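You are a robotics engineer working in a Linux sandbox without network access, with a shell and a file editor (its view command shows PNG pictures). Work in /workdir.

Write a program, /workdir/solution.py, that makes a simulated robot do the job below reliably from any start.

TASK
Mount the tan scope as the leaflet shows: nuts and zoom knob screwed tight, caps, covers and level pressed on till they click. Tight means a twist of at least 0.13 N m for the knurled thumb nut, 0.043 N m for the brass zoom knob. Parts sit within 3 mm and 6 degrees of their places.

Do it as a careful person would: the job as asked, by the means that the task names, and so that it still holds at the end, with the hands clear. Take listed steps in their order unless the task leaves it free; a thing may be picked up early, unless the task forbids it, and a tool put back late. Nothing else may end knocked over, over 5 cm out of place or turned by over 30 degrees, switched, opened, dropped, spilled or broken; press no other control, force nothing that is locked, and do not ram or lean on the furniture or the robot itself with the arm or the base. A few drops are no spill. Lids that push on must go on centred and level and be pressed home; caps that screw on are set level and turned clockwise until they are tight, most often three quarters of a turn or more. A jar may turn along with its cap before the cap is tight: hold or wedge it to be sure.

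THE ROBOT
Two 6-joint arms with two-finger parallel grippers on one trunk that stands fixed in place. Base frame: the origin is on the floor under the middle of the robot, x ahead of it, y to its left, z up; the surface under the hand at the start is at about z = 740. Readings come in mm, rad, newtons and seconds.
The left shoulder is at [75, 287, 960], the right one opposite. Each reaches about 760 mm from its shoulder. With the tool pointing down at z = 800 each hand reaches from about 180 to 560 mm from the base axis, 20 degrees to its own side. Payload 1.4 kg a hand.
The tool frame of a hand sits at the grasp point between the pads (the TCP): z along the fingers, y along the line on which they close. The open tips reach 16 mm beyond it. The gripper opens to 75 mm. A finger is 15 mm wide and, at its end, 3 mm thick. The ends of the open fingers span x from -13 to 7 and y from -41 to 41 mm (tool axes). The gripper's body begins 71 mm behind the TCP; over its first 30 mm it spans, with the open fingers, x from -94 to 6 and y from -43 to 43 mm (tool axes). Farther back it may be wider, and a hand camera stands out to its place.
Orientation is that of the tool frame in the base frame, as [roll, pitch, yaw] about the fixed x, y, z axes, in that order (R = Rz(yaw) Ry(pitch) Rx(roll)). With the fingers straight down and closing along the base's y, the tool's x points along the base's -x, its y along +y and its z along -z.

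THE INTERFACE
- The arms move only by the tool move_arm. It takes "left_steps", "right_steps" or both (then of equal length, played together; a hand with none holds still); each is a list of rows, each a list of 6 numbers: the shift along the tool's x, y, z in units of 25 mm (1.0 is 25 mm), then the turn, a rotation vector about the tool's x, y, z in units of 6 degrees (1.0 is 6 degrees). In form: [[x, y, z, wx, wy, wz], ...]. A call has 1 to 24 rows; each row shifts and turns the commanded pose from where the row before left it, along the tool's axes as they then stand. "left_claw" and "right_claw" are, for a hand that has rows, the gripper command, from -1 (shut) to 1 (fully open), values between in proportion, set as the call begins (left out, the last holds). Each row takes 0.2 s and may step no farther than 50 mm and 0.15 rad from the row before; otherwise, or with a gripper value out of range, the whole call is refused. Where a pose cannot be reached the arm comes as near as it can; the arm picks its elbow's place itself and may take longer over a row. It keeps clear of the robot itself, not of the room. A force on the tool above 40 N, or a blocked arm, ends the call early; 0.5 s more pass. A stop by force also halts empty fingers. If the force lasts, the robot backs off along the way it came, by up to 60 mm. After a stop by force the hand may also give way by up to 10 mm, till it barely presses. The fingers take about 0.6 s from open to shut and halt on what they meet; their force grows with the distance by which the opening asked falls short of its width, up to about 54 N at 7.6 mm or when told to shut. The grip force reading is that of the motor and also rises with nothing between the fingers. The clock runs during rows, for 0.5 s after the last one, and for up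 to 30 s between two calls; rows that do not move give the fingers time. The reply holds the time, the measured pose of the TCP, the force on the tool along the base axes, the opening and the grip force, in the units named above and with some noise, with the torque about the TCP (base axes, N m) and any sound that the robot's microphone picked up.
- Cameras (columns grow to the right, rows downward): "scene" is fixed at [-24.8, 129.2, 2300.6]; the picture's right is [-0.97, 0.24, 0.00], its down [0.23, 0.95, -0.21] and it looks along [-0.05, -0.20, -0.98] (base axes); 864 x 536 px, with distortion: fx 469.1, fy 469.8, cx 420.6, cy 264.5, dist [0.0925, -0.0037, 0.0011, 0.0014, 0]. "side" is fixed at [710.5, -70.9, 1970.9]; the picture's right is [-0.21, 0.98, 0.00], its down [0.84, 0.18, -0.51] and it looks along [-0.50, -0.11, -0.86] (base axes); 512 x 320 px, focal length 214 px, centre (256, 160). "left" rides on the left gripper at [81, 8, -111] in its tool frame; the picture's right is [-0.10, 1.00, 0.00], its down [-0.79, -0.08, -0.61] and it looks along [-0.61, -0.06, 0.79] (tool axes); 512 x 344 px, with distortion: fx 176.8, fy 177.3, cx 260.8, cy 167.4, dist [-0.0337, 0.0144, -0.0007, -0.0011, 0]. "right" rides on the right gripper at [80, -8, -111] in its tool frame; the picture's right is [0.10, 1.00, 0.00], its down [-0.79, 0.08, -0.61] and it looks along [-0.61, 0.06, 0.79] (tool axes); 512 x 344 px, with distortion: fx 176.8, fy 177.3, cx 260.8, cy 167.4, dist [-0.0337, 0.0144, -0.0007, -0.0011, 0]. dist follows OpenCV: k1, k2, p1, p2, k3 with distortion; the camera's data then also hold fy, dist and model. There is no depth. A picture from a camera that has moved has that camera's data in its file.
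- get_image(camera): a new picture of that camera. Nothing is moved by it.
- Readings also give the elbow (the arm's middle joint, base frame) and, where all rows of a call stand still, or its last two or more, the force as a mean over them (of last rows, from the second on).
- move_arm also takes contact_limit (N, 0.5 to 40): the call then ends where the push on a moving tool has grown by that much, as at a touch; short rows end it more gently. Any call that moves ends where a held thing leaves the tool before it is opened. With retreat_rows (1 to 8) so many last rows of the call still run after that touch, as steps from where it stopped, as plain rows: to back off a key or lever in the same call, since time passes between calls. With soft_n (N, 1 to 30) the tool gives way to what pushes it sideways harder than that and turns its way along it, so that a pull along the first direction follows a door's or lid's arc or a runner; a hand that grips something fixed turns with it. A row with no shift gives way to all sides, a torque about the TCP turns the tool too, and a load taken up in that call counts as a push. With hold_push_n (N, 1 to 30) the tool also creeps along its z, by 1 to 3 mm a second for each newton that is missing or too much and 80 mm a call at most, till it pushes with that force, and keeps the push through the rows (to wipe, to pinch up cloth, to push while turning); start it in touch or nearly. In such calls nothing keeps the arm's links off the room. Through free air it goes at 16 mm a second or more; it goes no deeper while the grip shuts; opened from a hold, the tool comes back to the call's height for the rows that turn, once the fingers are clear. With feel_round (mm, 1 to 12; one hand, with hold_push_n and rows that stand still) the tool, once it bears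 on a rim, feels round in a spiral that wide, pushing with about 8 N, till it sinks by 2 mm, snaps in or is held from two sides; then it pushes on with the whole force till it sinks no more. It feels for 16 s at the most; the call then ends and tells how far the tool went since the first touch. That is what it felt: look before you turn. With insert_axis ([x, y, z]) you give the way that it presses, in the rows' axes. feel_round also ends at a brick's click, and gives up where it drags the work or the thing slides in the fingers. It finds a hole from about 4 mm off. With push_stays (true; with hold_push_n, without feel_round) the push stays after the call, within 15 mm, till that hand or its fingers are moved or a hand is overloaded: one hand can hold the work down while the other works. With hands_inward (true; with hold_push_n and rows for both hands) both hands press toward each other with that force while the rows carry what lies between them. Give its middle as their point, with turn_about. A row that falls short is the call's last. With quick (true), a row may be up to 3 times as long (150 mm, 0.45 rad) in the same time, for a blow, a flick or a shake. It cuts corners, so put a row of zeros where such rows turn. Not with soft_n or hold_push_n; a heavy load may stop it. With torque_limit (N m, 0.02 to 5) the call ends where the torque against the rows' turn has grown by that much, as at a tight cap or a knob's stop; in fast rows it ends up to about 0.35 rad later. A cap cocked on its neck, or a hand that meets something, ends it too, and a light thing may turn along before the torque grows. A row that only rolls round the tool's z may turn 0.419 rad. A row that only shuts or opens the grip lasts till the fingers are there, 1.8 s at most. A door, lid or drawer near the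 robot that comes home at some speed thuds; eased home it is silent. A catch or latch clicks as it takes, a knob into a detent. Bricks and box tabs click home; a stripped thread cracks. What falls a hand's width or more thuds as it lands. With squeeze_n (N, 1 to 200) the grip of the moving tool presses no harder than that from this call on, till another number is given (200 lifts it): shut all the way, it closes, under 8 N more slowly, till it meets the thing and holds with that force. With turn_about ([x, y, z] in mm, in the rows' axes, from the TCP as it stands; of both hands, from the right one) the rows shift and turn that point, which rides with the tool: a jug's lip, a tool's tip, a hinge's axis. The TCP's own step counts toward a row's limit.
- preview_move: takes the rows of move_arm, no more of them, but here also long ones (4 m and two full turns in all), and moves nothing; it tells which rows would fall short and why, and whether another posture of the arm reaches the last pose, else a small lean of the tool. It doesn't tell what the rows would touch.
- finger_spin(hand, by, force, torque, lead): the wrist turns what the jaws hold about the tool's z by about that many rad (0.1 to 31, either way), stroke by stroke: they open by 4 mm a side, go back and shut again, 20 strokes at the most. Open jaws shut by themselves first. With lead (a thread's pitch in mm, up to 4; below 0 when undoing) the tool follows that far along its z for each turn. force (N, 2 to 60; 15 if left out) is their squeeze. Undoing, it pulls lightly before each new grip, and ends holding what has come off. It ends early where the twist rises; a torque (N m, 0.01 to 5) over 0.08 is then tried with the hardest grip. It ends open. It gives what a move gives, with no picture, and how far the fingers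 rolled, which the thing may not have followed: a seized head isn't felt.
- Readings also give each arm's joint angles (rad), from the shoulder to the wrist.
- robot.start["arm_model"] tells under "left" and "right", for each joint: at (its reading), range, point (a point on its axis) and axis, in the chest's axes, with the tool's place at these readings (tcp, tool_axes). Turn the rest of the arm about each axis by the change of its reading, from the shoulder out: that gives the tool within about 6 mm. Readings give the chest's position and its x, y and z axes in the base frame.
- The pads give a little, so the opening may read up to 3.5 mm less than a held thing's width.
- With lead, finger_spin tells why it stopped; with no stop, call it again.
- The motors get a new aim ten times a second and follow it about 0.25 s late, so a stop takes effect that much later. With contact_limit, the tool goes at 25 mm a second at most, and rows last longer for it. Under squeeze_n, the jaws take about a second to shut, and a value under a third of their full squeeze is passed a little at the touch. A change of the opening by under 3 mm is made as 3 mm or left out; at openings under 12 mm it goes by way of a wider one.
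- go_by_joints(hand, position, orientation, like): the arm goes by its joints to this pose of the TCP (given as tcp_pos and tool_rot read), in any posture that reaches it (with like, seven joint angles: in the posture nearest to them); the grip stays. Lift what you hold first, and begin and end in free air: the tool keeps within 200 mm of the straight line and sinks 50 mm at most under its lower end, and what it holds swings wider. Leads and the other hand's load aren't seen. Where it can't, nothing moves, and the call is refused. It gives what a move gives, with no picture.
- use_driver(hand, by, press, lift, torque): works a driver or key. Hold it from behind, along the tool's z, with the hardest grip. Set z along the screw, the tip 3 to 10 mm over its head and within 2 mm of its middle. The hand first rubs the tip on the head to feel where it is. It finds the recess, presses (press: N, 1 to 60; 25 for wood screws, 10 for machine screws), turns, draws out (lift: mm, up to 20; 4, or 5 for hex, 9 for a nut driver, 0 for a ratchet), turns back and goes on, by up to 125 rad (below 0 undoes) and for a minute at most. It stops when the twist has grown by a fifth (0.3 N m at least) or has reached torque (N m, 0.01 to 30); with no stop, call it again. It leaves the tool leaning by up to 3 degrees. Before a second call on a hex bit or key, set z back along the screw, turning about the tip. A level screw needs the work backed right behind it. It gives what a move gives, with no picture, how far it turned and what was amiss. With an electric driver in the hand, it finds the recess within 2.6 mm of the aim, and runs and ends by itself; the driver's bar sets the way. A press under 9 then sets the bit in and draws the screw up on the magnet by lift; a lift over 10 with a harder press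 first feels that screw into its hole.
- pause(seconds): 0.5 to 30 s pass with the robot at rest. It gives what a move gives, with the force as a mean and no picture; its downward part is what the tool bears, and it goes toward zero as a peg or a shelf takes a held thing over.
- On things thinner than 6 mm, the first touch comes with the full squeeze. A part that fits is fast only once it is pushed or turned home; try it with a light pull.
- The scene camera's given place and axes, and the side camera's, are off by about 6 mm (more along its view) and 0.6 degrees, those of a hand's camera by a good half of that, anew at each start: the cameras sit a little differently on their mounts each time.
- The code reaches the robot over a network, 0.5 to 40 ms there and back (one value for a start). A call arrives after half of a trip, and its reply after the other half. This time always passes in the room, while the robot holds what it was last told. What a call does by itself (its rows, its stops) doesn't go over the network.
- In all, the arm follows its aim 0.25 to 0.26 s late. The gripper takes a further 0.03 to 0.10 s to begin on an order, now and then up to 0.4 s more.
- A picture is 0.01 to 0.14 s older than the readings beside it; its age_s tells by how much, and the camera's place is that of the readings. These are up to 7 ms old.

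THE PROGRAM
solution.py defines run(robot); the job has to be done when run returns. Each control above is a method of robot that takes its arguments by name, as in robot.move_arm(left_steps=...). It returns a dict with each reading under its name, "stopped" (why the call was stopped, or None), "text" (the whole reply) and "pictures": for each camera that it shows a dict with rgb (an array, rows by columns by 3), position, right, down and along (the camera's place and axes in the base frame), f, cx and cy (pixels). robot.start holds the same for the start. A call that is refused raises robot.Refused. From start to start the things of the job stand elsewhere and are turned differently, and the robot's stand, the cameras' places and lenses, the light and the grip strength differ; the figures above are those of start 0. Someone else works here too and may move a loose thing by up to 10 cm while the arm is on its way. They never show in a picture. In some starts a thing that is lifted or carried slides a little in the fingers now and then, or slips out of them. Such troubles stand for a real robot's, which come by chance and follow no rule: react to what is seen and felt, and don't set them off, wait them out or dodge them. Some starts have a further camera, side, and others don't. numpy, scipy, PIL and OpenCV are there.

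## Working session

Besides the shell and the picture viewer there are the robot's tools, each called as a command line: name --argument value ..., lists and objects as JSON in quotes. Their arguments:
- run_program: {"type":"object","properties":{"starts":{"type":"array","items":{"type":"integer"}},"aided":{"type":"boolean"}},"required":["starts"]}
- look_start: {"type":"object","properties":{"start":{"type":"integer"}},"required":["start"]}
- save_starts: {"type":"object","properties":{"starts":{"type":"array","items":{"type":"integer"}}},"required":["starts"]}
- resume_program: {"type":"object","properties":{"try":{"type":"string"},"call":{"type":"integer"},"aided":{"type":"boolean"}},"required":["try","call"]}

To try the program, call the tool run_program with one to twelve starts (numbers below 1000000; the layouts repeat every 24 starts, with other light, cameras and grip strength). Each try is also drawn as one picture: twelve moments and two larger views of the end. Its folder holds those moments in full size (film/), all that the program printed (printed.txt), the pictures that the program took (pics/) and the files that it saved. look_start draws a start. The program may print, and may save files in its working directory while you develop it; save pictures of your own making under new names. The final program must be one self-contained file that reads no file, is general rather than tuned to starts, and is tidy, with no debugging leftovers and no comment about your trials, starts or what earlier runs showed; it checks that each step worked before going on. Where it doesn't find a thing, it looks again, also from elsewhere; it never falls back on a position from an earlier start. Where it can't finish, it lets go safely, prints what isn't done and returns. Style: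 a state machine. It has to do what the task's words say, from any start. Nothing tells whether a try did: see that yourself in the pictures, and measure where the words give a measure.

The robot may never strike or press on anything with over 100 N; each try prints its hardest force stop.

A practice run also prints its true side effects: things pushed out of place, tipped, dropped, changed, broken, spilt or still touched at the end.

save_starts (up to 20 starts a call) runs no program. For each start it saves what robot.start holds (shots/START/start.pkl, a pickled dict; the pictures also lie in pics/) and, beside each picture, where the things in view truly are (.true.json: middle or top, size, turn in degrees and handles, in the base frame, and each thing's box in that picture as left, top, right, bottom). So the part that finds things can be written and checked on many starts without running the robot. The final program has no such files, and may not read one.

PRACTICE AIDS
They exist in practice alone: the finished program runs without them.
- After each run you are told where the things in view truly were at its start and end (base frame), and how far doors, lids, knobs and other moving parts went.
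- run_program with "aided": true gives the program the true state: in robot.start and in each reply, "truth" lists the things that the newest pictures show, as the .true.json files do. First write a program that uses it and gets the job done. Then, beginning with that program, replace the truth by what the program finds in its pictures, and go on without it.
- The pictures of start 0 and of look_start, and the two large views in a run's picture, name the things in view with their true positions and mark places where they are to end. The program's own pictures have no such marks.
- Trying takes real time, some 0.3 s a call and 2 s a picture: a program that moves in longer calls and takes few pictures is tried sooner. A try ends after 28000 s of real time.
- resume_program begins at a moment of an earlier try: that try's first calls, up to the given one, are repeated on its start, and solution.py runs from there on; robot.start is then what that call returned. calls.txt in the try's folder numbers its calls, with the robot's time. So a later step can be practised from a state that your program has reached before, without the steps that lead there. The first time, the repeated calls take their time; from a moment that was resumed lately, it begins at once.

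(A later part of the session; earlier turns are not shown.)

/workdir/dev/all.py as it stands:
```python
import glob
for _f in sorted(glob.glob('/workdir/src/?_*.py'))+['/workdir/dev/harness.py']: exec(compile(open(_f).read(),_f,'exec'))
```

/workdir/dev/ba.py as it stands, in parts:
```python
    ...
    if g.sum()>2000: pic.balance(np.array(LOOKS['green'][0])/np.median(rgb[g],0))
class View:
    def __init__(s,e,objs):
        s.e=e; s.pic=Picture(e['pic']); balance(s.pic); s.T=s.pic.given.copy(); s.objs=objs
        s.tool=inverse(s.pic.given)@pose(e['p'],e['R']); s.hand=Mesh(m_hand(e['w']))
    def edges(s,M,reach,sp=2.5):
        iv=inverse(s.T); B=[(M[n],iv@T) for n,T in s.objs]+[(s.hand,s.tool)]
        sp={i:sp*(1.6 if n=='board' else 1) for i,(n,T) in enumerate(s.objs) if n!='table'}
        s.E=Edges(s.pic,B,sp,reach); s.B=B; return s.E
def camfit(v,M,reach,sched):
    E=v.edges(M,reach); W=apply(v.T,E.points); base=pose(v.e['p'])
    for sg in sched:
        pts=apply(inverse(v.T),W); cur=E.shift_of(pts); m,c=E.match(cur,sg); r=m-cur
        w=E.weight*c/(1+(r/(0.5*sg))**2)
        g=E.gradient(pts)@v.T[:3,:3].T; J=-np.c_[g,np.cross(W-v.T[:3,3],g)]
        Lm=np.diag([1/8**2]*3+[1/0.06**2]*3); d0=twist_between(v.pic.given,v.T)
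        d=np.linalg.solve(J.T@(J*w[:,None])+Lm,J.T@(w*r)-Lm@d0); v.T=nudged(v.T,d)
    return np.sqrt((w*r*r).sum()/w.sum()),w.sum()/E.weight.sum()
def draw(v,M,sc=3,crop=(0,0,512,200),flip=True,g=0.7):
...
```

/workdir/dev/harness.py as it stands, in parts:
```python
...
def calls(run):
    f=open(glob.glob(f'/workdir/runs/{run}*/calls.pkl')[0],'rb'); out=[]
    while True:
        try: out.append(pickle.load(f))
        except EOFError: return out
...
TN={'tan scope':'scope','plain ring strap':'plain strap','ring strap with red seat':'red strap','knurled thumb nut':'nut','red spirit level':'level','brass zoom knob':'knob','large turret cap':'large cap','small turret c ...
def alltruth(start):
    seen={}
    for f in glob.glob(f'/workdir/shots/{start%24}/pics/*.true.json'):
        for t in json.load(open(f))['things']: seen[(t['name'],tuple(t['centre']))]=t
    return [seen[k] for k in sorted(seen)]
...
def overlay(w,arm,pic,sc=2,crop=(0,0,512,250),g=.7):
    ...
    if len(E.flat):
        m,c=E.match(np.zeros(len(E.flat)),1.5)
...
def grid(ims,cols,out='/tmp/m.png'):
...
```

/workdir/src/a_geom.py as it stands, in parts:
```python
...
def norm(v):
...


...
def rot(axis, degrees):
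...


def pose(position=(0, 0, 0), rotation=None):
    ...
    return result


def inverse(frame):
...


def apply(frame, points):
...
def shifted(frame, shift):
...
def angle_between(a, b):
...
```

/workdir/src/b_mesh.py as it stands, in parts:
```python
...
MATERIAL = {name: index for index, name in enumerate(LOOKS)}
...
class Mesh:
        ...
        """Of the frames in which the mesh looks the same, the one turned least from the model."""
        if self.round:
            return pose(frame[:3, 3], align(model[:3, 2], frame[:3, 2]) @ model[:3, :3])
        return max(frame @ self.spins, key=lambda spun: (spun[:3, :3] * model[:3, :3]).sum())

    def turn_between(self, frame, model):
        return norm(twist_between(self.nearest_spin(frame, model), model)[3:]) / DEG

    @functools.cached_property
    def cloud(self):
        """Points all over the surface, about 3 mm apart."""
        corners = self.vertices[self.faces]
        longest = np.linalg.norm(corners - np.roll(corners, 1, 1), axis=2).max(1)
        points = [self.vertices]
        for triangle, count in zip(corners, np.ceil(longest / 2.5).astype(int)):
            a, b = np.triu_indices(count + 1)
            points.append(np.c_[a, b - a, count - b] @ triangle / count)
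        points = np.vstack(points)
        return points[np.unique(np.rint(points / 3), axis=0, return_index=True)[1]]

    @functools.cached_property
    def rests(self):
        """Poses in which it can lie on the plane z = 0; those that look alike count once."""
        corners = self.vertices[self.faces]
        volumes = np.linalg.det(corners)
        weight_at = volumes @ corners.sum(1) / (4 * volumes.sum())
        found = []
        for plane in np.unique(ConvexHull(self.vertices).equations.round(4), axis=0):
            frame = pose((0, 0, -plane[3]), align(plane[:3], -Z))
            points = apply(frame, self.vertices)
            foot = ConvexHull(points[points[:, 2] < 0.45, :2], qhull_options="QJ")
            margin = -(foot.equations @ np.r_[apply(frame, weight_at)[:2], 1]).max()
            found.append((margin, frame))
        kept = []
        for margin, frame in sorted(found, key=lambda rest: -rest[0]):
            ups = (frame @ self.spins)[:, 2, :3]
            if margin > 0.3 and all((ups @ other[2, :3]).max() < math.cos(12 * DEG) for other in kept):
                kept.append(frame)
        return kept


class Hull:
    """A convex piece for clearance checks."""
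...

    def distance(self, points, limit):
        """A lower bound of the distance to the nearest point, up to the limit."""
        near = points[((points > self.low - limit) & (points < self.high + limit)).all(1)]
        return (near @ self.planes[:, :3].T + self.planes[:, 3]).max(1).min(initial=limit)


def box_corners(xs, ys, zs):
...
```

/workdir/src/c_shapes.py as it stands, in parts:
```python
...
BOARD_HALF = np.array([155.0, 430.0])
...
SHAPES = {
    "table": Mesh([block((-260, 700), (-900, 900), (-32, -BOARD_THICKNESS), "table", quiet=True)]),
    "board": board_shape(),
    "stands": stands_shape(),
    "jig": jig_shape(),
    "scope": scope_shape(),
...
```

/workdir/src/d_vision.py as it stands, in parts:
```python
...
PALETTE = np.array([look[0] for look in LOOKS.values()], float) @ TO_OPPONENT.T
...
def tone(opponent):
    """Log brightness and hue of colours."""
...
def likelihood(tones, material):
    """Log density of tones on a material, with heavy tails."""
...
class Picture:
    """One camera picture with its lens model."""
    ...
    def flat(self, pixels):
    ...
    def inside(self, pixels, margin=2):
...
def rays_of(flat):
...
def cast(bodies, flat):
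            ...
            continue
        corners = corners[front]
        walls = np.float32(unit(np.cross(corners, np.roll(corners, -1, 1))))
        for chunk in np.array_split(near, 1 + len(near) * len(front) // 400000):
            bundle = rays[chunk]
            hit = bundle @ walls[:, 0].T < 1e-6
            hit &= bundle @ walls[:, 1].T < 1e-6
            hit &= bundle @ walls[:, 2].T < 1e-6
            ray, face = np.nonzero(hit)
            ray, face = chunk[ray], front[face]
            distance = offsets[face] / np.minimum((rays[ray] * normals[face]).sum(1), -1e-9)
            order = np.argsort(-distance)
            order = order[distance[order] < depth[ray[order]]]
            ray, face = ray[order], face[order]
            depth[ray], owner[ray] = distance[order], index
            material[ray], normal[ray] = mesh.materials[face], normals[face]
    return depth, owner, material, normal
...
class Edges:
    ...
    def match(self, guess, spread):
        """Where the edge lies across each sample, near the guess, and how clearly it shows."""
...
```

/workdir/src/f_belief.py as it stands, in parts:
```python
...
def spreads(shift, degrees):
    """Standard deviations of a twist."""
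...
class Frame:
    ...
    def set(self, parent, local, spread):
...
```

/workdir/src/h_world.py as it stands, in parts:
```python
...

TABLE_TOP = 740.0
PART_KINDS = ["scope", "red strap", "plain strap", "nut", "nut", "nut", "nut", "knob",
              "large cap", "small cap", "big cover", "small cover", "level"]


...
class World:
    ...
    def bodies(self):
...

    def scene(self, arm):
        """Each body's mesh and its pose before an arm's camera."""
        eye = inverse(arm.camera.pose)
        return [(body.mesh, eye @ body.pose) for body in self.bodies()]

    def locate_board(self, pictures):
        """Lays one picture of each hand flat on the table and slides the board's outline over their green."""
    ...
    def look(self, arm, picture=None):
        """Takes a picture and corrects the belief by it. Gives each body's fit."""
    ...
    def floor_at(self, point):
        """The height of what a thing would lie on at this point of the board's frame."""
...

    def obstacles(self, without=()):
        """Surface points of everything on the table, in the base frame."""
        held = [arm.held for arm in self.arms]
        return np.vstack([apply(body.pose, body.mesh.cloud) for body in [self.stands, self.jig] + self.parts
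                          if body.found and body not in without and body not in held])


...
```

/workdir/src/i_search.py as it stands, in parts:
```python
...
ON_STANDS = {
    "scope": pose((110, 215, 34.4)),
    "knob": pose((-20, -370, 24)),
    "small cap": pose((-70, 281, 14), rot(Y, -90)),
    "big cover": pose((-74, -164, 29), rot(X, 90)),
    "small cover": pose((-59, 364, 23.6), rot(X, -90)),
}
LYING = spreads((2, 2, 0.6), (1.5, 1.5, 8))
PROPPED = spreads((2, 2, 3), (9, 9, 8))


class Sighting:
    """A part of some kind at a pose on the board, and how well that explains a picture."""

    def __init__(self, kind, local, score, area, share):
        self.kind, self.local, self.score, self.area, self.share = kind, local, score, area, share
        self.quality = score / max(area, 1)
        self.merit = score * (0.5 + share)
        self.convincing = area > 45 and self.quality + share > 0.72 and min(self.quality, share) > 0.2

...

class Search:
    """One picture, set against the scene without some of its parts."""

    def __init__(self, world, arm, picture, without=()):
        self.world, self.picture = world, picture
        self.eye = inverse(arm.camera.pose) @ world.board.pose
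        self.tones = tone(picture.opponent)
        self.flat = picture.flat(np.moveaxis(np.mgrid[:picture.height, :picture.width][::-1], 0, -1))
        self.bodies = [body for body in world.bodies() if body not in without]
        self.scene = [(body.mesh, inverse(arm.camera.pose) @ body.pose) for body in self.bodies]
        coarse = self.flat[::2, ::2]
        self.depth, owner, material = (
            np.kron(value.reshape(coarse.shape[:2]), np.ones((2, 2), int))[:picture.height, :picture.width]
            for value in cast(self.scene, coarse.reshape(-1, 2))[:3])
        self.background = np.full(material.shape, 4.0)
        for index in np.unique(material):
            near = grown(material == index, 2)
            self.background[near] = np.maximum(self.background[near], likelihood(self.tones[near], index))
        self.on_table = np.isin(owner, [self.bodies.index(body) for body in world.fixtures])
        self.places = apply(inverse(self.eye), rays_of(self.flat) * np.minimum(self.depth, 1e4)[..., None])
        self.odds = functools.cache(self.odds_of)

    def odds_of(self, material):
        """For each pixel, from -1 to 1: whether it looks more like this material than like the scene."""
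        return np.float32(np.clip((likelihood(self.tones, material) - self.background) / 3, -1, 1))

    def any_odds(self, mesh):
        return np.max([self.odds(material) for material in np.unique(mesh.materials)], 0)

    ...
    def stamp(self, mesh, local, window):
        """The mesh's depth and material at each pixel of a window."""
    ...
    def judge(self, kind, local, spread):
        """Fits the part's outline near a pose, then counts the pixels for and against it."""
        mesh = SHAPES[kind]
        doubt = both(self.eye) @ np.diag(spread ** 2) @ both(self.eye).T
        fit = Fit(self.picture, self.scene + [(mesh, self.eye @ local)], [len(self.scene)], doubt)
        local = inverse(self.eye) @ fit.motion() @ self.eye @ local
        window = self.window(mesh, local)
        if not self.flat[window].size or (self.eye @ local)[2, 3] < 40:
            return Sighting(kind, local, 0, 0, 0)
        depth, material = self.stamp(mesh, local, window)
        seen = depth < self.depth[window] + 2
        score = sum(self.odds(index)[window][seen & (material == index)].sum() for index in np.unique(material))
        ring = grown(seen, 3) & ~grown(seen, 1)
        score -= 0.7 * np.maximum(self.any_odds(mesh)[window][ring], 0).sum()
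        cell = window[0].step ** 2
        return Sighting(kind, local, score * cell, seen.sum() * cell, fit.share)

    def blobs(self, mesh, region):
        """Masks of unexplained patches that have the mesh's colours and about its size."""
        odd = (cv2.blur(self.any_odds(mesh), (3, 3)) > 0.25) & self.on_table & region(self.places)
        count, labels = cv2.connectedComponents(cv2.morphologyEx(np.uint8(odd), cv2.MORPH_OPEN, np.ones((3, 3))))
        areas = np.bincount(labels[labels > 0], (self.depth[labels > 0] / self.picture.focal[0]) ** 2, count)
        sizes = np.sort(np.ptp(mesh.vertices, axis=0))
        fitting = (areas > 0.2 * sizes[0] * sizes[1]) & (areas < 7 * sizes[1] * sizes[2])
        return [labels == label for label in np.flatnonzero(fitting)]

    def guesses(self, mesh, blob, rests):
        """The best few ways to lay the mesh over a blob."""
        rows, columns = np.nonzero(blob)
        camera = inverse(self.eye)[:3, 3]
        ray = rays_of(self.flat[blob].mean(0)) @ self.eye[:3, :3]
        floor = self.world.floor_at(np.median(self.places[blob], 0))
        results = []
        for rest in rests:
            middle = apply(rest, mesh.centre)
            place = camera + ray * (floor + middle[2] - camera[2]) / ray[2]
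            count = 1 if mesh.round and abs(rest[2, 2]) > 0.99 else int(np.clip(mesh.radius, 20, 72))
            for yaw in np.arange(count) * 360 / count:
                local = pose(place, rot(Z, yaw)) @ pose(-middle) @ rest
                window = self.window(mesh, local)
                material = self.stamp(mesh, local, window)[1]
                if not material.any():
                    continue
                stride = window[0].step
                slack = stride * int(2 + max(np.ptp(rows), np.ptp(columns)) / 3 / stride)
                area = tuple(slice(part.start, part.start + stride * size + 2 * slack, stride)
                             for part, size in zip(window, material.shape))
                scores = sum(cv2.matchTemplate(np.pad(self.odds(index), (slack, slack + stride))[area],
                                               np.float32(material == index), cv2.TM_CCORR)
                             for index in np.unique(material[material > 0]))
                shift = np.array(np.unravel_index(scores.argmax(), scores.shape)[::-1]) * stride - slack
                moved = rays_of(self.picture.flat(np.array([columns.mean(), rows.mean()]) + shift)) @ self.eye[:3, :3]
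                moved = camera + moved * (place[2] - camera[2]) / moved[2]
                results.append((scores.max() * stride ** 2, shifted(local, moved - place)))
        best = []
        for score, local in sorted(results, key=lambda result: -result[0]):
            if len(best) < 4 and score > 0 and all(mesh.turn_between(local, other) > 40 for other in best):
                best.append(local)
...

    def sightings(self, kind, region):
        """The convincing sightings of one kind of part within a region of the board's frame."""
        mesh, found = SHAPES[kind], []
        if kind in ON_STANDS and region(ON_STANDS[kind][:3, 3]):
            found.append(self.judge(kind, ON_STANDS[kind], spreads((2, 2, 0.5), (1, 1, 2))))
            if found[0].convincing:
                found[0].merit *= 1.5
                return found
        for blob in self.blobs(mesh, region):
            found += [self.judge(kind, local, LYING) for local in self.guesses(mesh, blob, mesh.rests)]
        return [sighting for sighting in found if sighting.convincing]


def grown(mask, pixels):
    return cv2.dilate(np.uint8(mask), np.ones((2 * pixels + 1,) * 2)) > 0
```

```bash
cd /workdir; python3 - <<'E'
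s=open('/workdir/src/i_search.py').read()
s=s.replace('''PROPPED = spreads((2, 2, 3), (9, 9, 8))''','''PROPPED = spreads((3, 3, 4), (10, 10, 8))
STANDING = spreads((2, 2, 0.5), (1, 1, 2))''')
s=s.replace('''    def __init__(self, kind, local, score, area, share):
        self.kind, self.local, self.score, self.area, self.share = kind, local, score, area, share
        self.quality = score / max(area, 1)
        self.merit = score * (0.5 + share)
''','''    def __init__(self, kind, local, spread, score=0.0, area=0.0, share=0.0):
        self.kind, self.local, self.spread, self.area, self.share = kind, local, spread, area, share
        self.quality = score / max(area, 1)
        self.merit = score * (0.5 + share)
''')
s=s.replace('''class Search:
    """One picture, set against the scene without some of its parts."""

    def __init__(self, world, arm, picture, without=()):
        self.world, self.picture = world, picture
        self.eye = inverse(arm.camera.pose) @ world.board.pose
        self.tones''','''class View:
    """A picture with the places that the board and the hands had before its camera."""

    def __init__(self, world, arm, picture):
        self.picture = picture
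        self.eye = inverse(arm.camera.pose) @ world.board.pose
        self.moving = [(body.mesh, inverse(arm.camera.pose) @ body.pose)
                       for other in world.arms for body in (other.hand, other.held) if body]


class Search:
    """One view, set against the scene without some of its parts."""

    def __init__(self, world, view, without=()):
        self.world, self.picture, self.eye = world, view.picture, view.eye
        picture = view.picture
        self.tones''')
s=s.replace('''        self.bodies = [body for body in world.bodies() if body not in without]
        self.scene = [(body.mesh, inverse(arm.camera.pose) @ body.pose) for body in self.bodies]
''','''        self.scene = [(body.mesh, self.eye @ world.on_board(body))
                      for body in world.fixtures + world.resting() if body not in without] + view.moving
''')
s=s.replace('''np.isin(owner, [self.bodies.index(body) for body in world.fixtures])''','''(owner >= 0) & (owner < len(world.fixtures))''')
s=s.replace("for material in np.unique(mesh.materials)], 0)","for material in mesh.colours], 0)")
s=s.replace("return Sighting(kind, local, 0, 0, 0)","return Sighting(kind, local, spread)")
s=s.replace("return Sighting(kind, local, score * cell","return Sighting(kind, local, spread, score * cell")
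a=s.index("    def sightings(self"); b=s.index("def grown")
s=s[:a]+'''    def sightings(self, kind, region):
        """The convincing sightings of one kind of part within a region of the board's frame."""
        mesh = SHAPES[kind]
        found = [self.judge(kind, local, self.world.lie_of(mesh, local))
                 for blob in self.blobs(mesh, region) for local in self.guesses(mesh, blob, mesh.rests)]
        return [sighting for sighting in found if sighting.convincing]


def work_area(places):
    return (np.abs(places[..., :2]) < BOARD_HALF + (95, 45)).all(-1)


def adopt(world, sightings):
    """Gives missing parts the places of the best sightings, as far as those are free."""
    for sighting in sorted(sightings, key=lambda sighting: -sighting.merit):
        part = next((part for part in world.parts if part.kind == sighting.kind and not part.found), None)
        if part and not any(overlap(part.mesh, sighting.local, other.mesh, world.on_board(other))
                            for other in world.resting()):
            part.set(world.board, sighting.local, sighting.spread)
            part.found = True


def overlap(mesh, frame, other, other_frame):
    """Whether two shapes would take up much the same room."""
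    if norm(apply(frame, mesh.centre) - apply(other_frame, other.centre)) > mesh.radius + other.radius:
        return False
    if mesh.radius > other.radius:
        return overlap(other, other_frame, mesh, frame)
    points = apply(inverse(other_frame) @ frame, mesh.cloud)
    return (other.hull.depths(points) < 1).mean() > 0.2


def discover(world, views, region=work_area):
    """Looks for all missing parts in some views: first on their stands, then anywhere in the region."""
    def missing():
        return sorted({part.kind for part in world.parts if not part.found})

    for view in views:
        kinds = [kind for kind in missing() if kind in ON_STANDS]
        search = kinds and Search(world, view)
        sightings = [search.judge(kind, ON_STANDS[kind], STANDING) for kind in kinds]
        adopt(world, [sighting for sighting in sightings if sighting.convincing])
    if missing():
        searches = [Search(world, view) for view in views]
        adopt(world, [sighting for search in searches for kind in missing()
                      for sighting in search.sightings(kind, region)])


'''+s[b:]
s=s.replace('''LYING = spreads((2, 2, 0.6), (1.5, 1.5, 8))
PROPPED = spreads((3, 3, 4), (10, 10, 8))
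STANDING = spreads((2, 2, 0.5), (1, 1, 2))
''','''STANDING = spreads((2, 2, 0.5), (1, 1, 2))
''')
open('/workdir/src/i_search.py','w').write(s)

s=open('/workdir/src/h_world.py').read()
s=s.replace('''    def scene(self, arm):''','''    def resting(self):
        """The parts that have been found and aren't in a hand."""
        return [part for part in self.parts if part.found and not isinstance(part.parent, Hand)]

    def on_board(self, body):
        return inverse(self.board.pose) @ body.pose

    def scene(self, arm):''')
s=s.replace('''    def obstacles(self''','''    def lie_of(self, mesh, local):
        """How freely a loose part may lie: over an edge it can be propped up at any slant."""
        floors = {self.floor_at(point) for point in apply(local, box_corners(*zip(mesh.hull.low, mesh.hull.high)))}
        return LYING if len(floors) == 1 else PROPPED

    def obstacles(self''')
s=s.replace('''TABLE_TOP = 740.0
''','''TABLE_TOP = 740.0
LYING = spreads((2, 2, 0.6), (1.5, 1.5, 8))
PROPPED = spreads((3, 3, 4), (10, 10, 8))
''')
s=s.replace('''        held = [arm.held for arm in self.arms]
        return np.vstack([apply(body.pose, body.mesh.cloud) for body in [self.stands, self.jig] + self.parts
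                          if body.found and body not in without and body not in held])''','''        return np.vstack([apply(body.pose, body.mesh.cloud) for body in [self.stands, self.jig] + self.resting()
                          if body not in without])''')
open('/workdir/src/h_world.py','w').write(s)

s=open('/workdir/src/b_mesh.py').read()
s=s.replace('''    @functools.cached_property
    def cloud(self):''','''    @functools.cached_property
    def hull(self):
        return Hull(self.vertices)

    @functools.cached_property
    def colours(self):
        """The materials that cover a good part of it."""
        corners = self.vertices[self.faces]
        areas = np.linalg.norm(np.cross(corners[:, 1] - corners[:, 0], corners[:, 2] - corners[:, 0]), axis=1)
        return np.flatnonzero(np.bincount(self.materials, areas) > 0.16 * areas.sum())

    @functools.cached_property
    def cloud(self):''')
s=s.replace('''    def distance(self, points, limit):
        """A lower bound of the distance to the nearest point, up to the limit."""
        near = points[((points > self.low - limit) & (points < self.high + limit)).all(1)]
        return (near @ self.planes[:, :3].T + self.planes[:, 3]).max(1).min(initial=limit)''','''    def gaps(self, points):
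        """A lower bound of each point's distance; below zero inside."""
        return (points @ self.planes[:, :3].T + self.planes[:, 3]).max(1)

    def distance(self, points, limit):
        """The gap to the nearest point, up to the limit."""
        return self.gaps(points[((points > self.low - limit) & (points < self.high + limit)).all(1)]).min(initial=limit)''')
s=s.replace("if margin > 0.3 and all(","if margin > max(0.3, apply(frame, weight_at)[2] / 5) and all(") if False else s
s=s.replace('''            found.append((margin, frame))''','''            if margin > 0.3 and -plane[3] < 100:
                found.append((margin, frame))''').replace("if margin > 0.3 and all(","if all(").replace("for margin, frame in sorted(found","for _, frame in sorted(found")
open('/workdir/src/b_mesh.py','w').write(s)
E
sed -i 's/other.hull.depths/other.hull.gaps/' src/i_search.py
cat >> dev/harness.py <<'E'
def audit(w,T,B=None):
    "compare found parts with truth things"
    if B is None: B=np.array([t['centre'] for t in T if t['name']=='green work board'][0],float); B[2]=752
    out=[]; used=set()
    for p in w.resting():
        L=w.on_board(p); c=apply(L,p.mesh.centre)
        ts=sorted([t for t in T if TN.get(t['name'])==p.kind],key=lambda t:norm(np.array(t['centre'])-B-c))
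        d=norm(np.array(ts[0]['centre'])-B-c) if ts else 999; tilt=angle_between(L[:3,2],Z)
        if d>7 or (p.kind!='scope' and abs(tilt-ts[0]['tilt'])>14): out.append('BAD %s at %s d%.0f tilt %.0f/%s'%(p.kind,c.round(),d,tilt,ts and ts[0]['tilt']))
        if d<25: used.add(id(ts[0]))
    out+=['miss %s%s'%(TN[t['name']],(np.array(t['centre'])-B)[:2].astype(int)) for t in T if t['name'] in TN and id(t) not in used]
    return '; '.join(out)
E
cat > dev/t10.py <<'E'
exec(open('/workdir/dev/all.py').read())
class Fake:
    def __init__(s,start): s.start=pickle.load(open(f'/workdir/shots/{start}/start.pkl','rb'))
ims=[]
for st in map(int,sys.argv[1:]):
    r=Fake(st); w=World(r); t=time.time(); pics=[Picture(r.start['pictures'][a.side]) for a in w.arms]
    ok=w.locate_board(pics); views=[]
    for a,p in zip(w.arms,pics): w.look(a,w.picture(a,p))
    discover(w,[View(w,a,p) for a,p in zip(w.arms,pics)])
    for a,p in zip(w.arms,pics): ims.append(overlay(w,a,p,2,(30,40,480,220)))
    print(st,'%.1fs'%(time.time()-t),audit(w,alltruth(st)),flush=True)
grid(ims[:8],2)
E
export OMP_NUM_THREADS=1; python3 dev/t10.py $(seq 0 11)
```

```text
0 39.6s BAD nut at [ -14. -146.   14.] d122 tilt 180/90; BAD nut at [ 124. -406.    9.] d10 tilt 75/90; BAD nut at [136. -89.  10.] d49 tilt 90/90; BAD nut at [ 76. -72.  14.] d8 tilt 0/90; BAD large cap at [-108.  129.   17.] d8 tilt 89/0; miss big cover[ -74 -164]; miss knob[ -20 -370]; miss nut[  72 -413]; miss nut[ 121 -135]; miss plain strap[157 -93]; miss level[ 153 -413]; miss red strap[  13 -145]; miss small cover[-59 364]; miss scope[110 215]
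1 6.2s BAD plain strap at [126. -28.  10.] d24 tilt 174/0; BAD nut at [-73.  19.   9.] d2 tilt 75/90; BAD nut at [ -96. -348.    9.] d2 tilt 75/90; miss big cover[ -74 -164]; miss knob[ -20 -370]; miss nut[ 144 -126]; miss level[  13 -187]; miss red strap[  61 -174]; miss small cover[-59 364]
2 8.2s BAD nut at [-129.   33.    9.] d4 tilt 75/90; BAD nut at [ -69. -361.    9.] d14 tilt 75/90; BAD large cap at [ 23. 378.  17.] d10 tilt 89/0; miss big cover[ -74 -164]; miss knob[ -20 -370]; miss level[  10 -400]; miss red strap[142  -8]; miss small cover[-59 364]
3 6.6s BAD red strap at [-206.   52.    2.] d352 tilt 178/0; BAD plain strap at [  46. -173.   11.] d160 tilt 157/13; BAD nut at [-101. -322.    9.] d1 tilt 75/90; BAD nut at [  40. -262.    9.] d4 tilt 75/90; BAD nut at [155. -72.   5.] d86 tilt 8/90; miss big cover[ -74 -164]; miss knob[ -20 -370]; miss nut[ 160 -158]; miss plain strap[160 -61]; miss level[  46 -393]; miss red strap[  74 -162]; miss small cover[-59 364]
4 7.9s BAD red strap at [-206.  178.    5.] d560 tilt 141/0; BAD nut at [-73. -27.   9.] d4 tilt 75/90; BAD nut at [ 20. 264.   9.] d302 tilt 75/90; BAD nut at [-164.   16.   -4.] d11 tilt 114/109; BAD nut at [  46. -198.    9.] d16 tilt 75/90; BAD large cap at [-213.  159.   -2.] d249 tilt 179/0; miss big cover[ -74 -164]; miss knob[ -20 -370]; miss nut[ 123 -141]; miss large cap[ 13 263]; miss level[ 175 -329]; miss red strap[ -64 -363]; miss small cover[-59 364]
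5 9.6s BAD plain strap at [ 127. -162.   10.] d1 tilt 90/0; BAD nut at [  63. -354.    9.] d3 tilt 75/90; BAD nut at [  62. -298.    9.] d2 tilt 75/90; miss big cover[ -74 -164]; miss knob[ -20 -370]; miss nut[  99 -453]; miss nut[ 134 -345]; miss level[-119 -349]; miss red strap[-131 -234]; miss small cover[-59 364]
6 9.8s BAD plain strap at [-206.  -63.   -1.] d341 tilt 157/0; BAD nut at [-111.  -87.    9.] d1 tilt 75/90; BAD nut at [-133.  -40.   15.] d52 tilt 0/90; BAD nut at [  55. -410.    9.] d14 tilt 75/90; BAD large cap at [119.  14.  17.] d11 tilt 89/0; miss big cover[ -74 -164]; miss knob[ -20 -370]; miss nut[  48 -227]; miss plain strap[ 129 -125]; miss level[-123 -357]; miss red strap[-121  -13]; miss small cover[-59 364]
7 12.5s BAD red strap at [-207.   89.    5.] d336 tilt 141/0; BAD plain strap at [-206.   11.   -1.] d304 tilt 157/0; BAD nut at [-132. -105.    9.] d2 tilt 75/90; BAD nut at [  78. -433.   -2.] d19 tilt 78/90; miss big cover[ -74 -164]; miss knob[ -20 -370]; miss plain strap[ 83 -84]; miss level[145 -41]; miss red strap[-132 -239]; miss small cover[-59 364]
8 7.9s BAD red strap at [-206. -379.    2.] d388 tilt 178/0; BAD nut at [  73. -382.    9.] d16 tilt 75/90; BAD large cap at [-213.    5.   -2.] d62 tilt 1/0; miss big cover[ -74 -164]; miss knob[ -20 -370]; miss nut[156   4]; miss large cap[-153   -3]; miss level[ -84 -333]; miss red strap[  92 -131]; miss small cover[-59 364]
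9 7.2s BAD nut at [-79.  -1.   9.] d1 tilt 75/90; BAD nut at [ -94. -121.    9.] d3 tilt 75/90; miss big cover[ -74 -164]; miss knob[ -20 -370]; miss plain strap[ 179 -442]; miss level[  22 -244]; miss small cover[-59 364]
10 9.1s BAD red strap at [-206.  -26.    5.] d338 tilt 141/0; BAD plain strap at [-139.  -52.   11.] d2 tilt 154/0; BAD nut at [108.  13.   9.] d67 tilt 75/90; BAD nut at [137. -44.   7.] d9 tilt 72/90; miss big cover[ -74 -164]; miss knob[ -20 -370]; miss nut[ 106 -146]; miss nut[ 134 -268]; miss level[ 149 -208]; miss red strap[129  15]; miss small cover[-59 364]
11 9.8s BAD nut at [-164. -211.   -2.] d6 tilt 91/110; BAD nut at [111.  36.   9.] d2 tilt 75/90; BAD large cap at [ 79. -34.  17.] d10 tilt 90/0; miss big cover[ -74 -164]; miss knob[ -20 -370]; miss level[-102 -234]; miss red strap[ 130 -323]; miss small cover[-59 364]
```

```bash
cd /workdir; python3 - <<'E'
s=open('/workdir/src/i_search.py').read()
s=s.replace("np.full(material.shape, 4.0)","np.full(material.shape, -np.inf)")
s=s.replace('''        return np.float32(np.clip((likelihood(self.tones, material) - self.background) / 3, -1, 1))''','''        rival = np.maximum(self.background, likelihood(tone(PALETTE)[material], material) - 4.5)
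        return np.float32(np.clip((likelihood(self.tones, material) - rival) / 2.5, -1, 1))''')
open('/workdir/src/i_search.py','w').write(s)
E
cat > dev/t12.py <<'E'
exec(open('/workdir/dev/all.py').read())
class Fake:
    def __init__(s,start): s.start=pickle.load(open(f'/workdir/shots/{start}/start.pkl','rb'))
ims=[]
for st in map(int,sys.argv[1:]):
    r=Fake(st); w=World(r); pics=[Picture(r.start['pictures'][a.side]) for a in w.arms]
    ok=w.locate_board(pics)
    for a,p in zip(w.arms,pics): w.look(a,w.picture(a,p))
    for a,p in list(zip(w.arms,pics))[1:]:
        S=Search(w,View(w,a,p)); c=(slice(40,200),slice(60,460))
        f=lambda im:cv2.resize(im[c][::-1,::-1],None,fx=2,fy=2,interpolation=cv2.INTER_NEAREST)
        o=lambda n:(S.odds(MATERIAL[n])*127+128).astype(np.uint8)
        ims+=[f(np.clip(p.colour[...,::-1]*1.3,0,255).astype(np.uint8)),f(np.dstack([o('steel'),o('black'),np.maximum(o('red'),o('brass'))]))]
grid(ims,2)
E
export OMP_NUM_THREADS=1; python3 dev/t12.py 3 4 6
```

```text
(no output)
```

View /tmp/m.png

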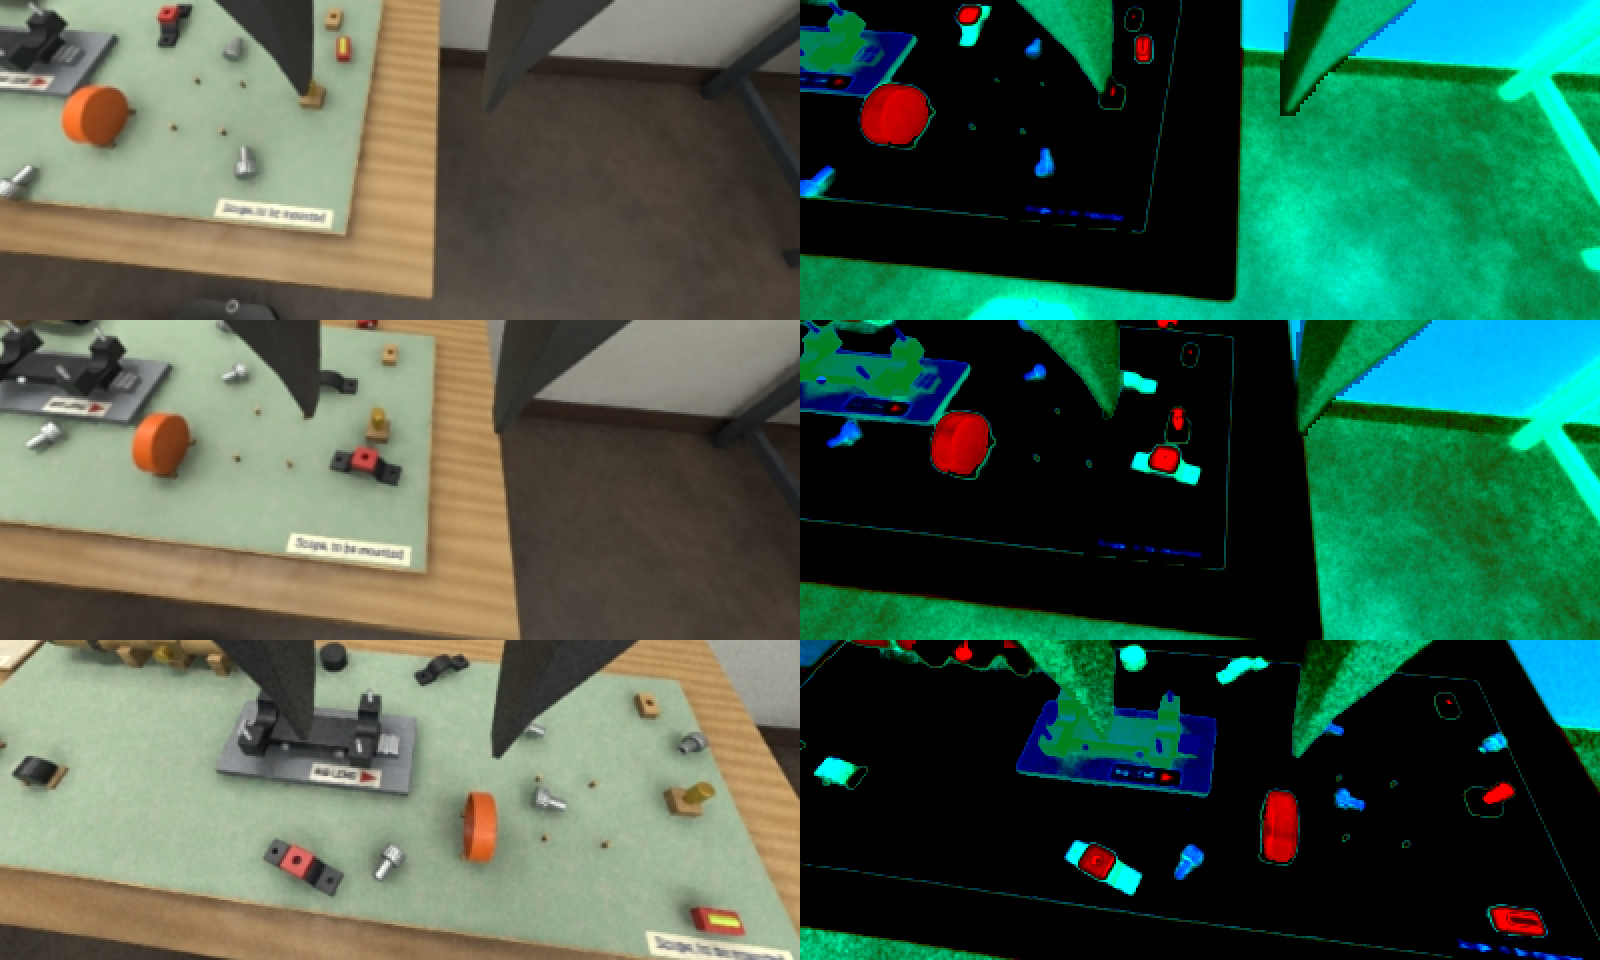

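```bash
cd /workdir; python3 - <<'E'
s=open('/workdir/src/i_search.py').read()
a=s.index("    def blobs(self"); b=s.index("def work_area")
s=s[:a]+'''    def blobs(self, mesh, region):
        """Masks of unexplained patches that have the mesh's colours and about its size."""
        odd = (cv2.blur(self.any_odds(mesh), (3, 3)) > 0) & self.on_table
        count, labels = cv2.connectedComponents(cv2.morphologyEx(np.uint8(odd), cv2.MORPH_OPEN, np.ones((3, 3))))
        areas = np.bincount(labels[labels > 0], (self.depth[labels > 0] / self.picture.focal[0]) ** 2, count)
        sizes = np.sort(np.ptp(mesh.vertices, axis=0))
        fitting = (areas > 0.25 * sizes[0] * sizes[1]) & (areas < 6 * sizes[1] * sizes[2])
        masks = [labels == label for label in np.flatnonzero(fitting)]
        return [mask for mask in masks if region(np.median(self.places[mask], 0))]

    def point_at(self, pixel, height):
        """Where a pixel's ray passes a height above the board."""
        camera, ray = inverse(self.eye)[:3, 3], rays_of(self.picture.flat(pixel)) @ self.eye[:3, :3]
        return camera + ray * (height - camera[2]) / ray[2]

    def slide(self, mesh, local, reach):
        """Slides the mesh's image about by some pixels. Gives the best score, its shift and the image's area."""
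        window = self.window(mesh, local)
        material, stride = self.stamp(mesh, local, window)[1], window[0].step
        if not material.any():
            return 0, np.zeros(2), 1
        slack = stride * math.ceil(reach / stride)
        rows, columns = (np.clip(part.start - slack + stride * np.arange(size + 2 * slack // stride), 0, limit - 1)
                         for part, size, limit in zip(window, material.shape, self.depth.shape))
        scores = sum(cv2.matchTemplate(self.odds(index)[np.ix_(rows, columns)], np.float32(material == index), cv2.TM_CCORR)
                     for index in np.unique(material[material > 0]))
        shift = np.array(np.unravel_index(scores.argmax(), scores.shape)[::-1]) * stride - slack
        return scores.max() * stride ** 2, shift, np.count_nonzero(material) * stride ** 2

    def guesses(self, mesh, blob):
        """The best few ways to lay the mesh over a blob."""
        pixels = np.argwhere(blob)[:, ::-1]
        floor = self.world.floor_at(np.median(self.places[blob], 0))
        results = []
        for rest in mesh.rests:
            middle = apply(rest, mesh.centre)
            place = self.point_at(pixels.mean(0), floor + middle[2])
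            step = 360 / np.clip(round(mesh.radius), 16, 72)
            for yaw in np.arange(0, 360 / len(mesh.spins) if abs(rest[2, 2]) > 0.99 else 360, step):
                local = pose(place, rot(Z, yaw)) @ pose(-middle) @ rest
                score, shift, area = self.slide(mesh, local, 2 + np.ptp(pixels, axis=0).max() / 3)
                if score > 0.15 * area:
                    results.append((score * usualness(mesh, local), local, place, shift))
        best = []
        results.sort(key=lambda result: -result[0])
        for score, local, place, shift in results:
            if score > 0.75 * results[0][0] and all(mesh.turn_between(local, other) > 40 for other in best):
                best.append(shifted(local, self.point_at(pixels.mean(0) + shift, place[2]) - place))
        return best[:3]

    def sightings(self, kind, region):
        """The convincing sightings of one kind of part within a region of the board's frame."""
        mesh = SHAPES[kind]
        found = [self.judge(kind, local, self.world.lie_of(mesh, local))
                 for blob in self.blobs(mesh, region) for local in self.guesses(mesh, blob)]
        return [sighting for sighting in found if sighting.convincing]


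def usualness(mesh, local):
    """Most parts stand upright and nuts lie flat; another attitude has to fit clearly better."""
    usual = 90 if mesh is SHAPES["nut"] else 0
    return 1.0 if abs(angle_between(local[:3, 2], Z) - usual) < 9 else 0.8


'''+s[b:]
s=s.replace('''def work_area(places):
    return (np.abs(places[..., :2]) < BOARD_HALF + (95, 45)).all(-1)''','''def work_area(place):
    return (np.abs(place[:2] - (20, 0)) < BOARD_HALF + (68, 50)).all()''')
s=s.replace("self.merit = score * (0.5 + share)","self.merit = score * (0.5 + share) * usualness(SHAPES[kind], local)")
open('/workdir/src/i_search.py','w').write(s)
E
export OMP_NUM_THREADS=1; python3 -m cProfile -s cumtime dev/t10.py $(seq 0 11) | head -45 | cut -c1-300
```

```text
0 7.2s BAD nut at [138. -90.  10.] d48 tilt 90/90; BAD nut at [ 77. -72.  14.] d7 tilt 0/90; BAD level at [ 162. -422.   -5.] d19 tilt 39/0; miss nut[  72 -413]; miss nut[ 121 -135]; miss plain strap[157 -93]
1 6.2s miss nut[ 144 -126]; miss level[  13 -187]
2 6.3s BAD level at [  11. -393.   10.] d8 tilt 33/0
3 7.0s BAD plain strap at [162. -64.  -3.] d9 tilt 165/13; BAD nut at [  41. -263.    9.] d5 tilt 74/90; BAD level at [  44. -386.   10.] d7 tilt 33/0; miss knob[ -20 -370]; miss nut[ 160 -158]
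4 6.6s BAD nut at [-165.    3.   -3.] d8 tilt 98/109; BAD nut at [  46. -197.    9.] d15 tilt 75/90
5 8.1s miss nut[  99 -453]; miss nut[ 134 -345]
6 6.3s 
7 11.5s BAD nut at [  77. -432.   -1.] d17 tilt 90/90; miss level[145 -41]
8 6.8s BAD nut at [  63. -436.   -1.] d21 tilt 91/90; BAD nut at [  73. -380.    9.] d14 tilt 75/90; miss nut[156   4]
9 6.9s miss knob[ -20 -370]; miss plain strap[ 179 -442]
10 8.0s BAD nut at [139. -42.   9.] d11 tilt 80/90; miss nut[ 106 -146]; miss nut[ 134 -268]; miss level[ 149 -208]
11 8.4s BAD nut at [-164. -211.   -2.] d6 tilt 92/110
         33168894 function calls (33147358 primitive calls) in 89.970 seconds

   Ordered by: cumulative time

   ncalls  tottime  percall  cumtime  percall filename:lineno(function)
    389/1    0.003    0.000   89.971   89.971 {built-in method builtins.exec}
        1    0.002    0.002   89.971   89.971 t10.py:1(<module>)
       12    0.002    0.000   84.940    7.078 i_search.py:189(discover)
      124    0.013    0.000   79.708    0.643 i_search.py:151(sightings)
      712    0.738    0.001   68.601    0.096 i_search.py:130(guesses)
    54337    1.034    0.000   64.134    0.001 i_search.py:116(slide)
    61140   12.335    0.000   39.409    0.001 d_vision.py:100(cast)
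    55096    0.288    0.000   30.606    0.001 i_search.py:78(stamp)
    55096    0.189    0.000   26.062    0.000 {built-in method builtins.sum}
   150204    1.426    0.000   25.598    0.000 i_search.py:125(<genexpr>)
    95951   23.295    0.000   23.295    0.000 {matchTemplate}
   836603    0.435    0.000   14.883    0.000 fromnumeric.py:51(_wrapfunc)
      880    0.034    0.000   13.599    0.015 d_vision.py:281(__init__)
   286848    0.105    0.000   12.700    0.000 fromnumeric.py:2018(nonzero)
   286848   12.411    0.000   12.411    0.000 {method 'nonzero' of 'numpy.ndarray' objects}
      760    0.049    0.000   11.664    0.015 i_search.py:84(judge)
     2995    0.113    0.000   10.954    0.004 d_vision.py:169(__init__)
     2971    0.025    0.000   10.555    0.004 d_vision.py:304(edges)
     2983    0.332    0.000    6.264    0.002 d_vision.py:198(measure)
   982864    4.844    0.000    4.844    0.000 {method 'reduce' of 'numpy.ufunc' objects}
   100499    1.881    0.000    4.779    0.000 numeric.py:1556(cross)
    55097    0.621    0.000    4.548    0.000 i_search.py:70(window)
       42    0.344    0.008    3.737    0.089 i_search.py:43(__init__)
    83743    2.958    0.000    3.547    0.000 d_vision.py:65(pixels)
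       24    0.001    0.000    3.196    0.133 h_world.py:104(look)
   272297    1.029    0.000    3.074    0.000 _linalg.py:2623(norm)
      120    0.002    0.000    3.040    0.025 h_world.py:83(fit)
   301601    0.711    0.000    2.556    0.000 numeric.py:1482(moveaxis)
```

```bash
cd /workdir; python3 - <<'E'
s=open('src/d_vision.py').read()
s=s.replace("ray, face = np.nonzero(hit)","ray, face = np.divmod(np.flatnonzero(hit), len(front))")
open('src/d_vision.py','w').write(s)
E
cat > /tmp/a.py <<'E'
exec(open('/workdir/dev/all.py').read())
import re,collections
C=collections.Counter()
for r in range(9,21):
    try: L=calls('%03d'%r)
    except Exception as e: continue
    for n,name,kw,d in L:
        for l in d.get('text','').split('\n'):
            if not re.match(r'(left|right)_(tcp|tool|contact|torque|gripper|joint|elbow)|time_s|chest',l): C[re.sub(r'[-\d.]+','#',l)[:260]]+=1
for l,c in C.most_common(40): print(c,l)
print(L[5][3].keys())
E
python3 /tmp/a.py; grep -h -i "short\|reach\|near" runs/00[2-8]*/calls.txt runs/00[2-8]*/printed.txt | cut -c1-250 | sort | uniq | head; cat dev/x9.py
```

```text
500 right joints allow a turn about the tool's z of: [#, #]
157 left joints allow a turn about the tool's z of: [#, #]
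126 left_mean force: [#, #, #]
126 right_mean force: [#, #, #]
108 taken
20 stopped in row # (right hand): the torque grew by the amount asked; the commanded pose is now the measured one
2 fingers rolled: #
2 strokes: #
1 stopped: the arm has no room for the strokes
1 heard: snap
dict_keys(['stopped', 'text', 'time_s', 'left_tcp_pos', 'left_tool_rot', 'left_contact_force', 'left_torque', 'left_gripper_width', 'left_gripper_force', 'left_joint angles', 'left_elbow', 'right_tcp_pos', 'right_tool_rot', 'right_contact_force', 'right_torque', 'right_gripper_width', 'right_gripper_force', 'right_joint angles', 'right_elbow', "right joints allow a turn about the tool's z of", 'chest position', 'chest axes', 'truth', 'pictures'])
right hand would fall short: row 2 (row 2: the arm is stretched; short by 314.0 mm and 0.0 rad; no clear posture reaches the last pose from here) ['stopped', 'text', 'right hand would fall short', 'truth', 'pictures']
unreach leaf [640, 10, 900] 0 50 -9
unreach leaf [700, 10, 980] 0 60 -9
unreach parts [300, -260, 840] -90 35 0.011313451598669033
def run(robot):
    rec,w=restore(robot,'019','knonob3')
    p=w.part('knob'); a=w.arms[1]; sc=w.part('scope')
    p.set(sc,pose((0,BOSS_Y,44)),spreads((.5,.5,.5),.3)); look(w,a,'x'); chk(w,p)
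    T=lambda yaw:pose(apply(p.pose,(0,0,10+9)),hand_axes(yaw))@pose((1,0,0))
    def pull():
        z=a.tool[2,3]; c=a.command; f=a.force[2]; a.drive([shifted(c,Z*2.5),shifted(c,Z*5)],rest=0); log('pull dz %.1f'%(a.tool[2,3]-z),a.force[2]-f,truthof(w,p)); a.drive([shifted(c,Z*2.5),c],rest=0); log('  back',a.tool[2,3]-z,truthof(w,p))
    a.glide(shifted(T(140),Z*14),8); a.settle(shifted(T(140),Z*14),1,3); a.glide(T(140),6); a.settle(T(140),1,3)
    a.send([STILL]*5,opening=0,squeeze_n=30); pull()
    y=stroke(w,a,p,T,140,100,15,0,quick=True); pull()
    y=stroke(w,a,p,T,y,-45,15,0,quick=True); pull()
    n=0
    for i in range(22):
        y=stroke(w,a,p,T,y,140,22,2,opening=22,quick=True)
        y=stroke(w,a,p,T,y,-45,22,4,opening=0,squeeze_n=12,torque_limit=0.04,quick=True)
        if i%3==2: p.local[2,3]-=.9
        n+=bool(a.stopped)
        if a.stopped and y>125 and n>1: break
    a.fingers(22); look(w,a,'x'); chk(w,p); checkpoint(rec,w,'knob')
    for lim,step in ((.05,2),(.07,2),(.09,2),(.11,2),(.13,2),(.16,2),(.2,2),(.25,2),(.3,2),(1,6),(1,6)):
        a.glide(T(60),8); a.settle(T(60),1,2); a.send([STILL]*4,opening=0,squeeze_n=200); y0=a.links.reading; t0=a.torque[2]
        a.drive(arc_cmds(a,[T(60-step*k) for k in range(1,21)]),rest=0,torque_limit=lim)
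        log('lim',lim,step,'got %.1f'%(rotvec(inverse(y0)@a.links.reading)[2]/DEG),'T',t0,a.torque[2],a.hand.opening,(a.stopped or '')[:18],sounds(a),truthof(w,p))
        a.fingers(22)
```

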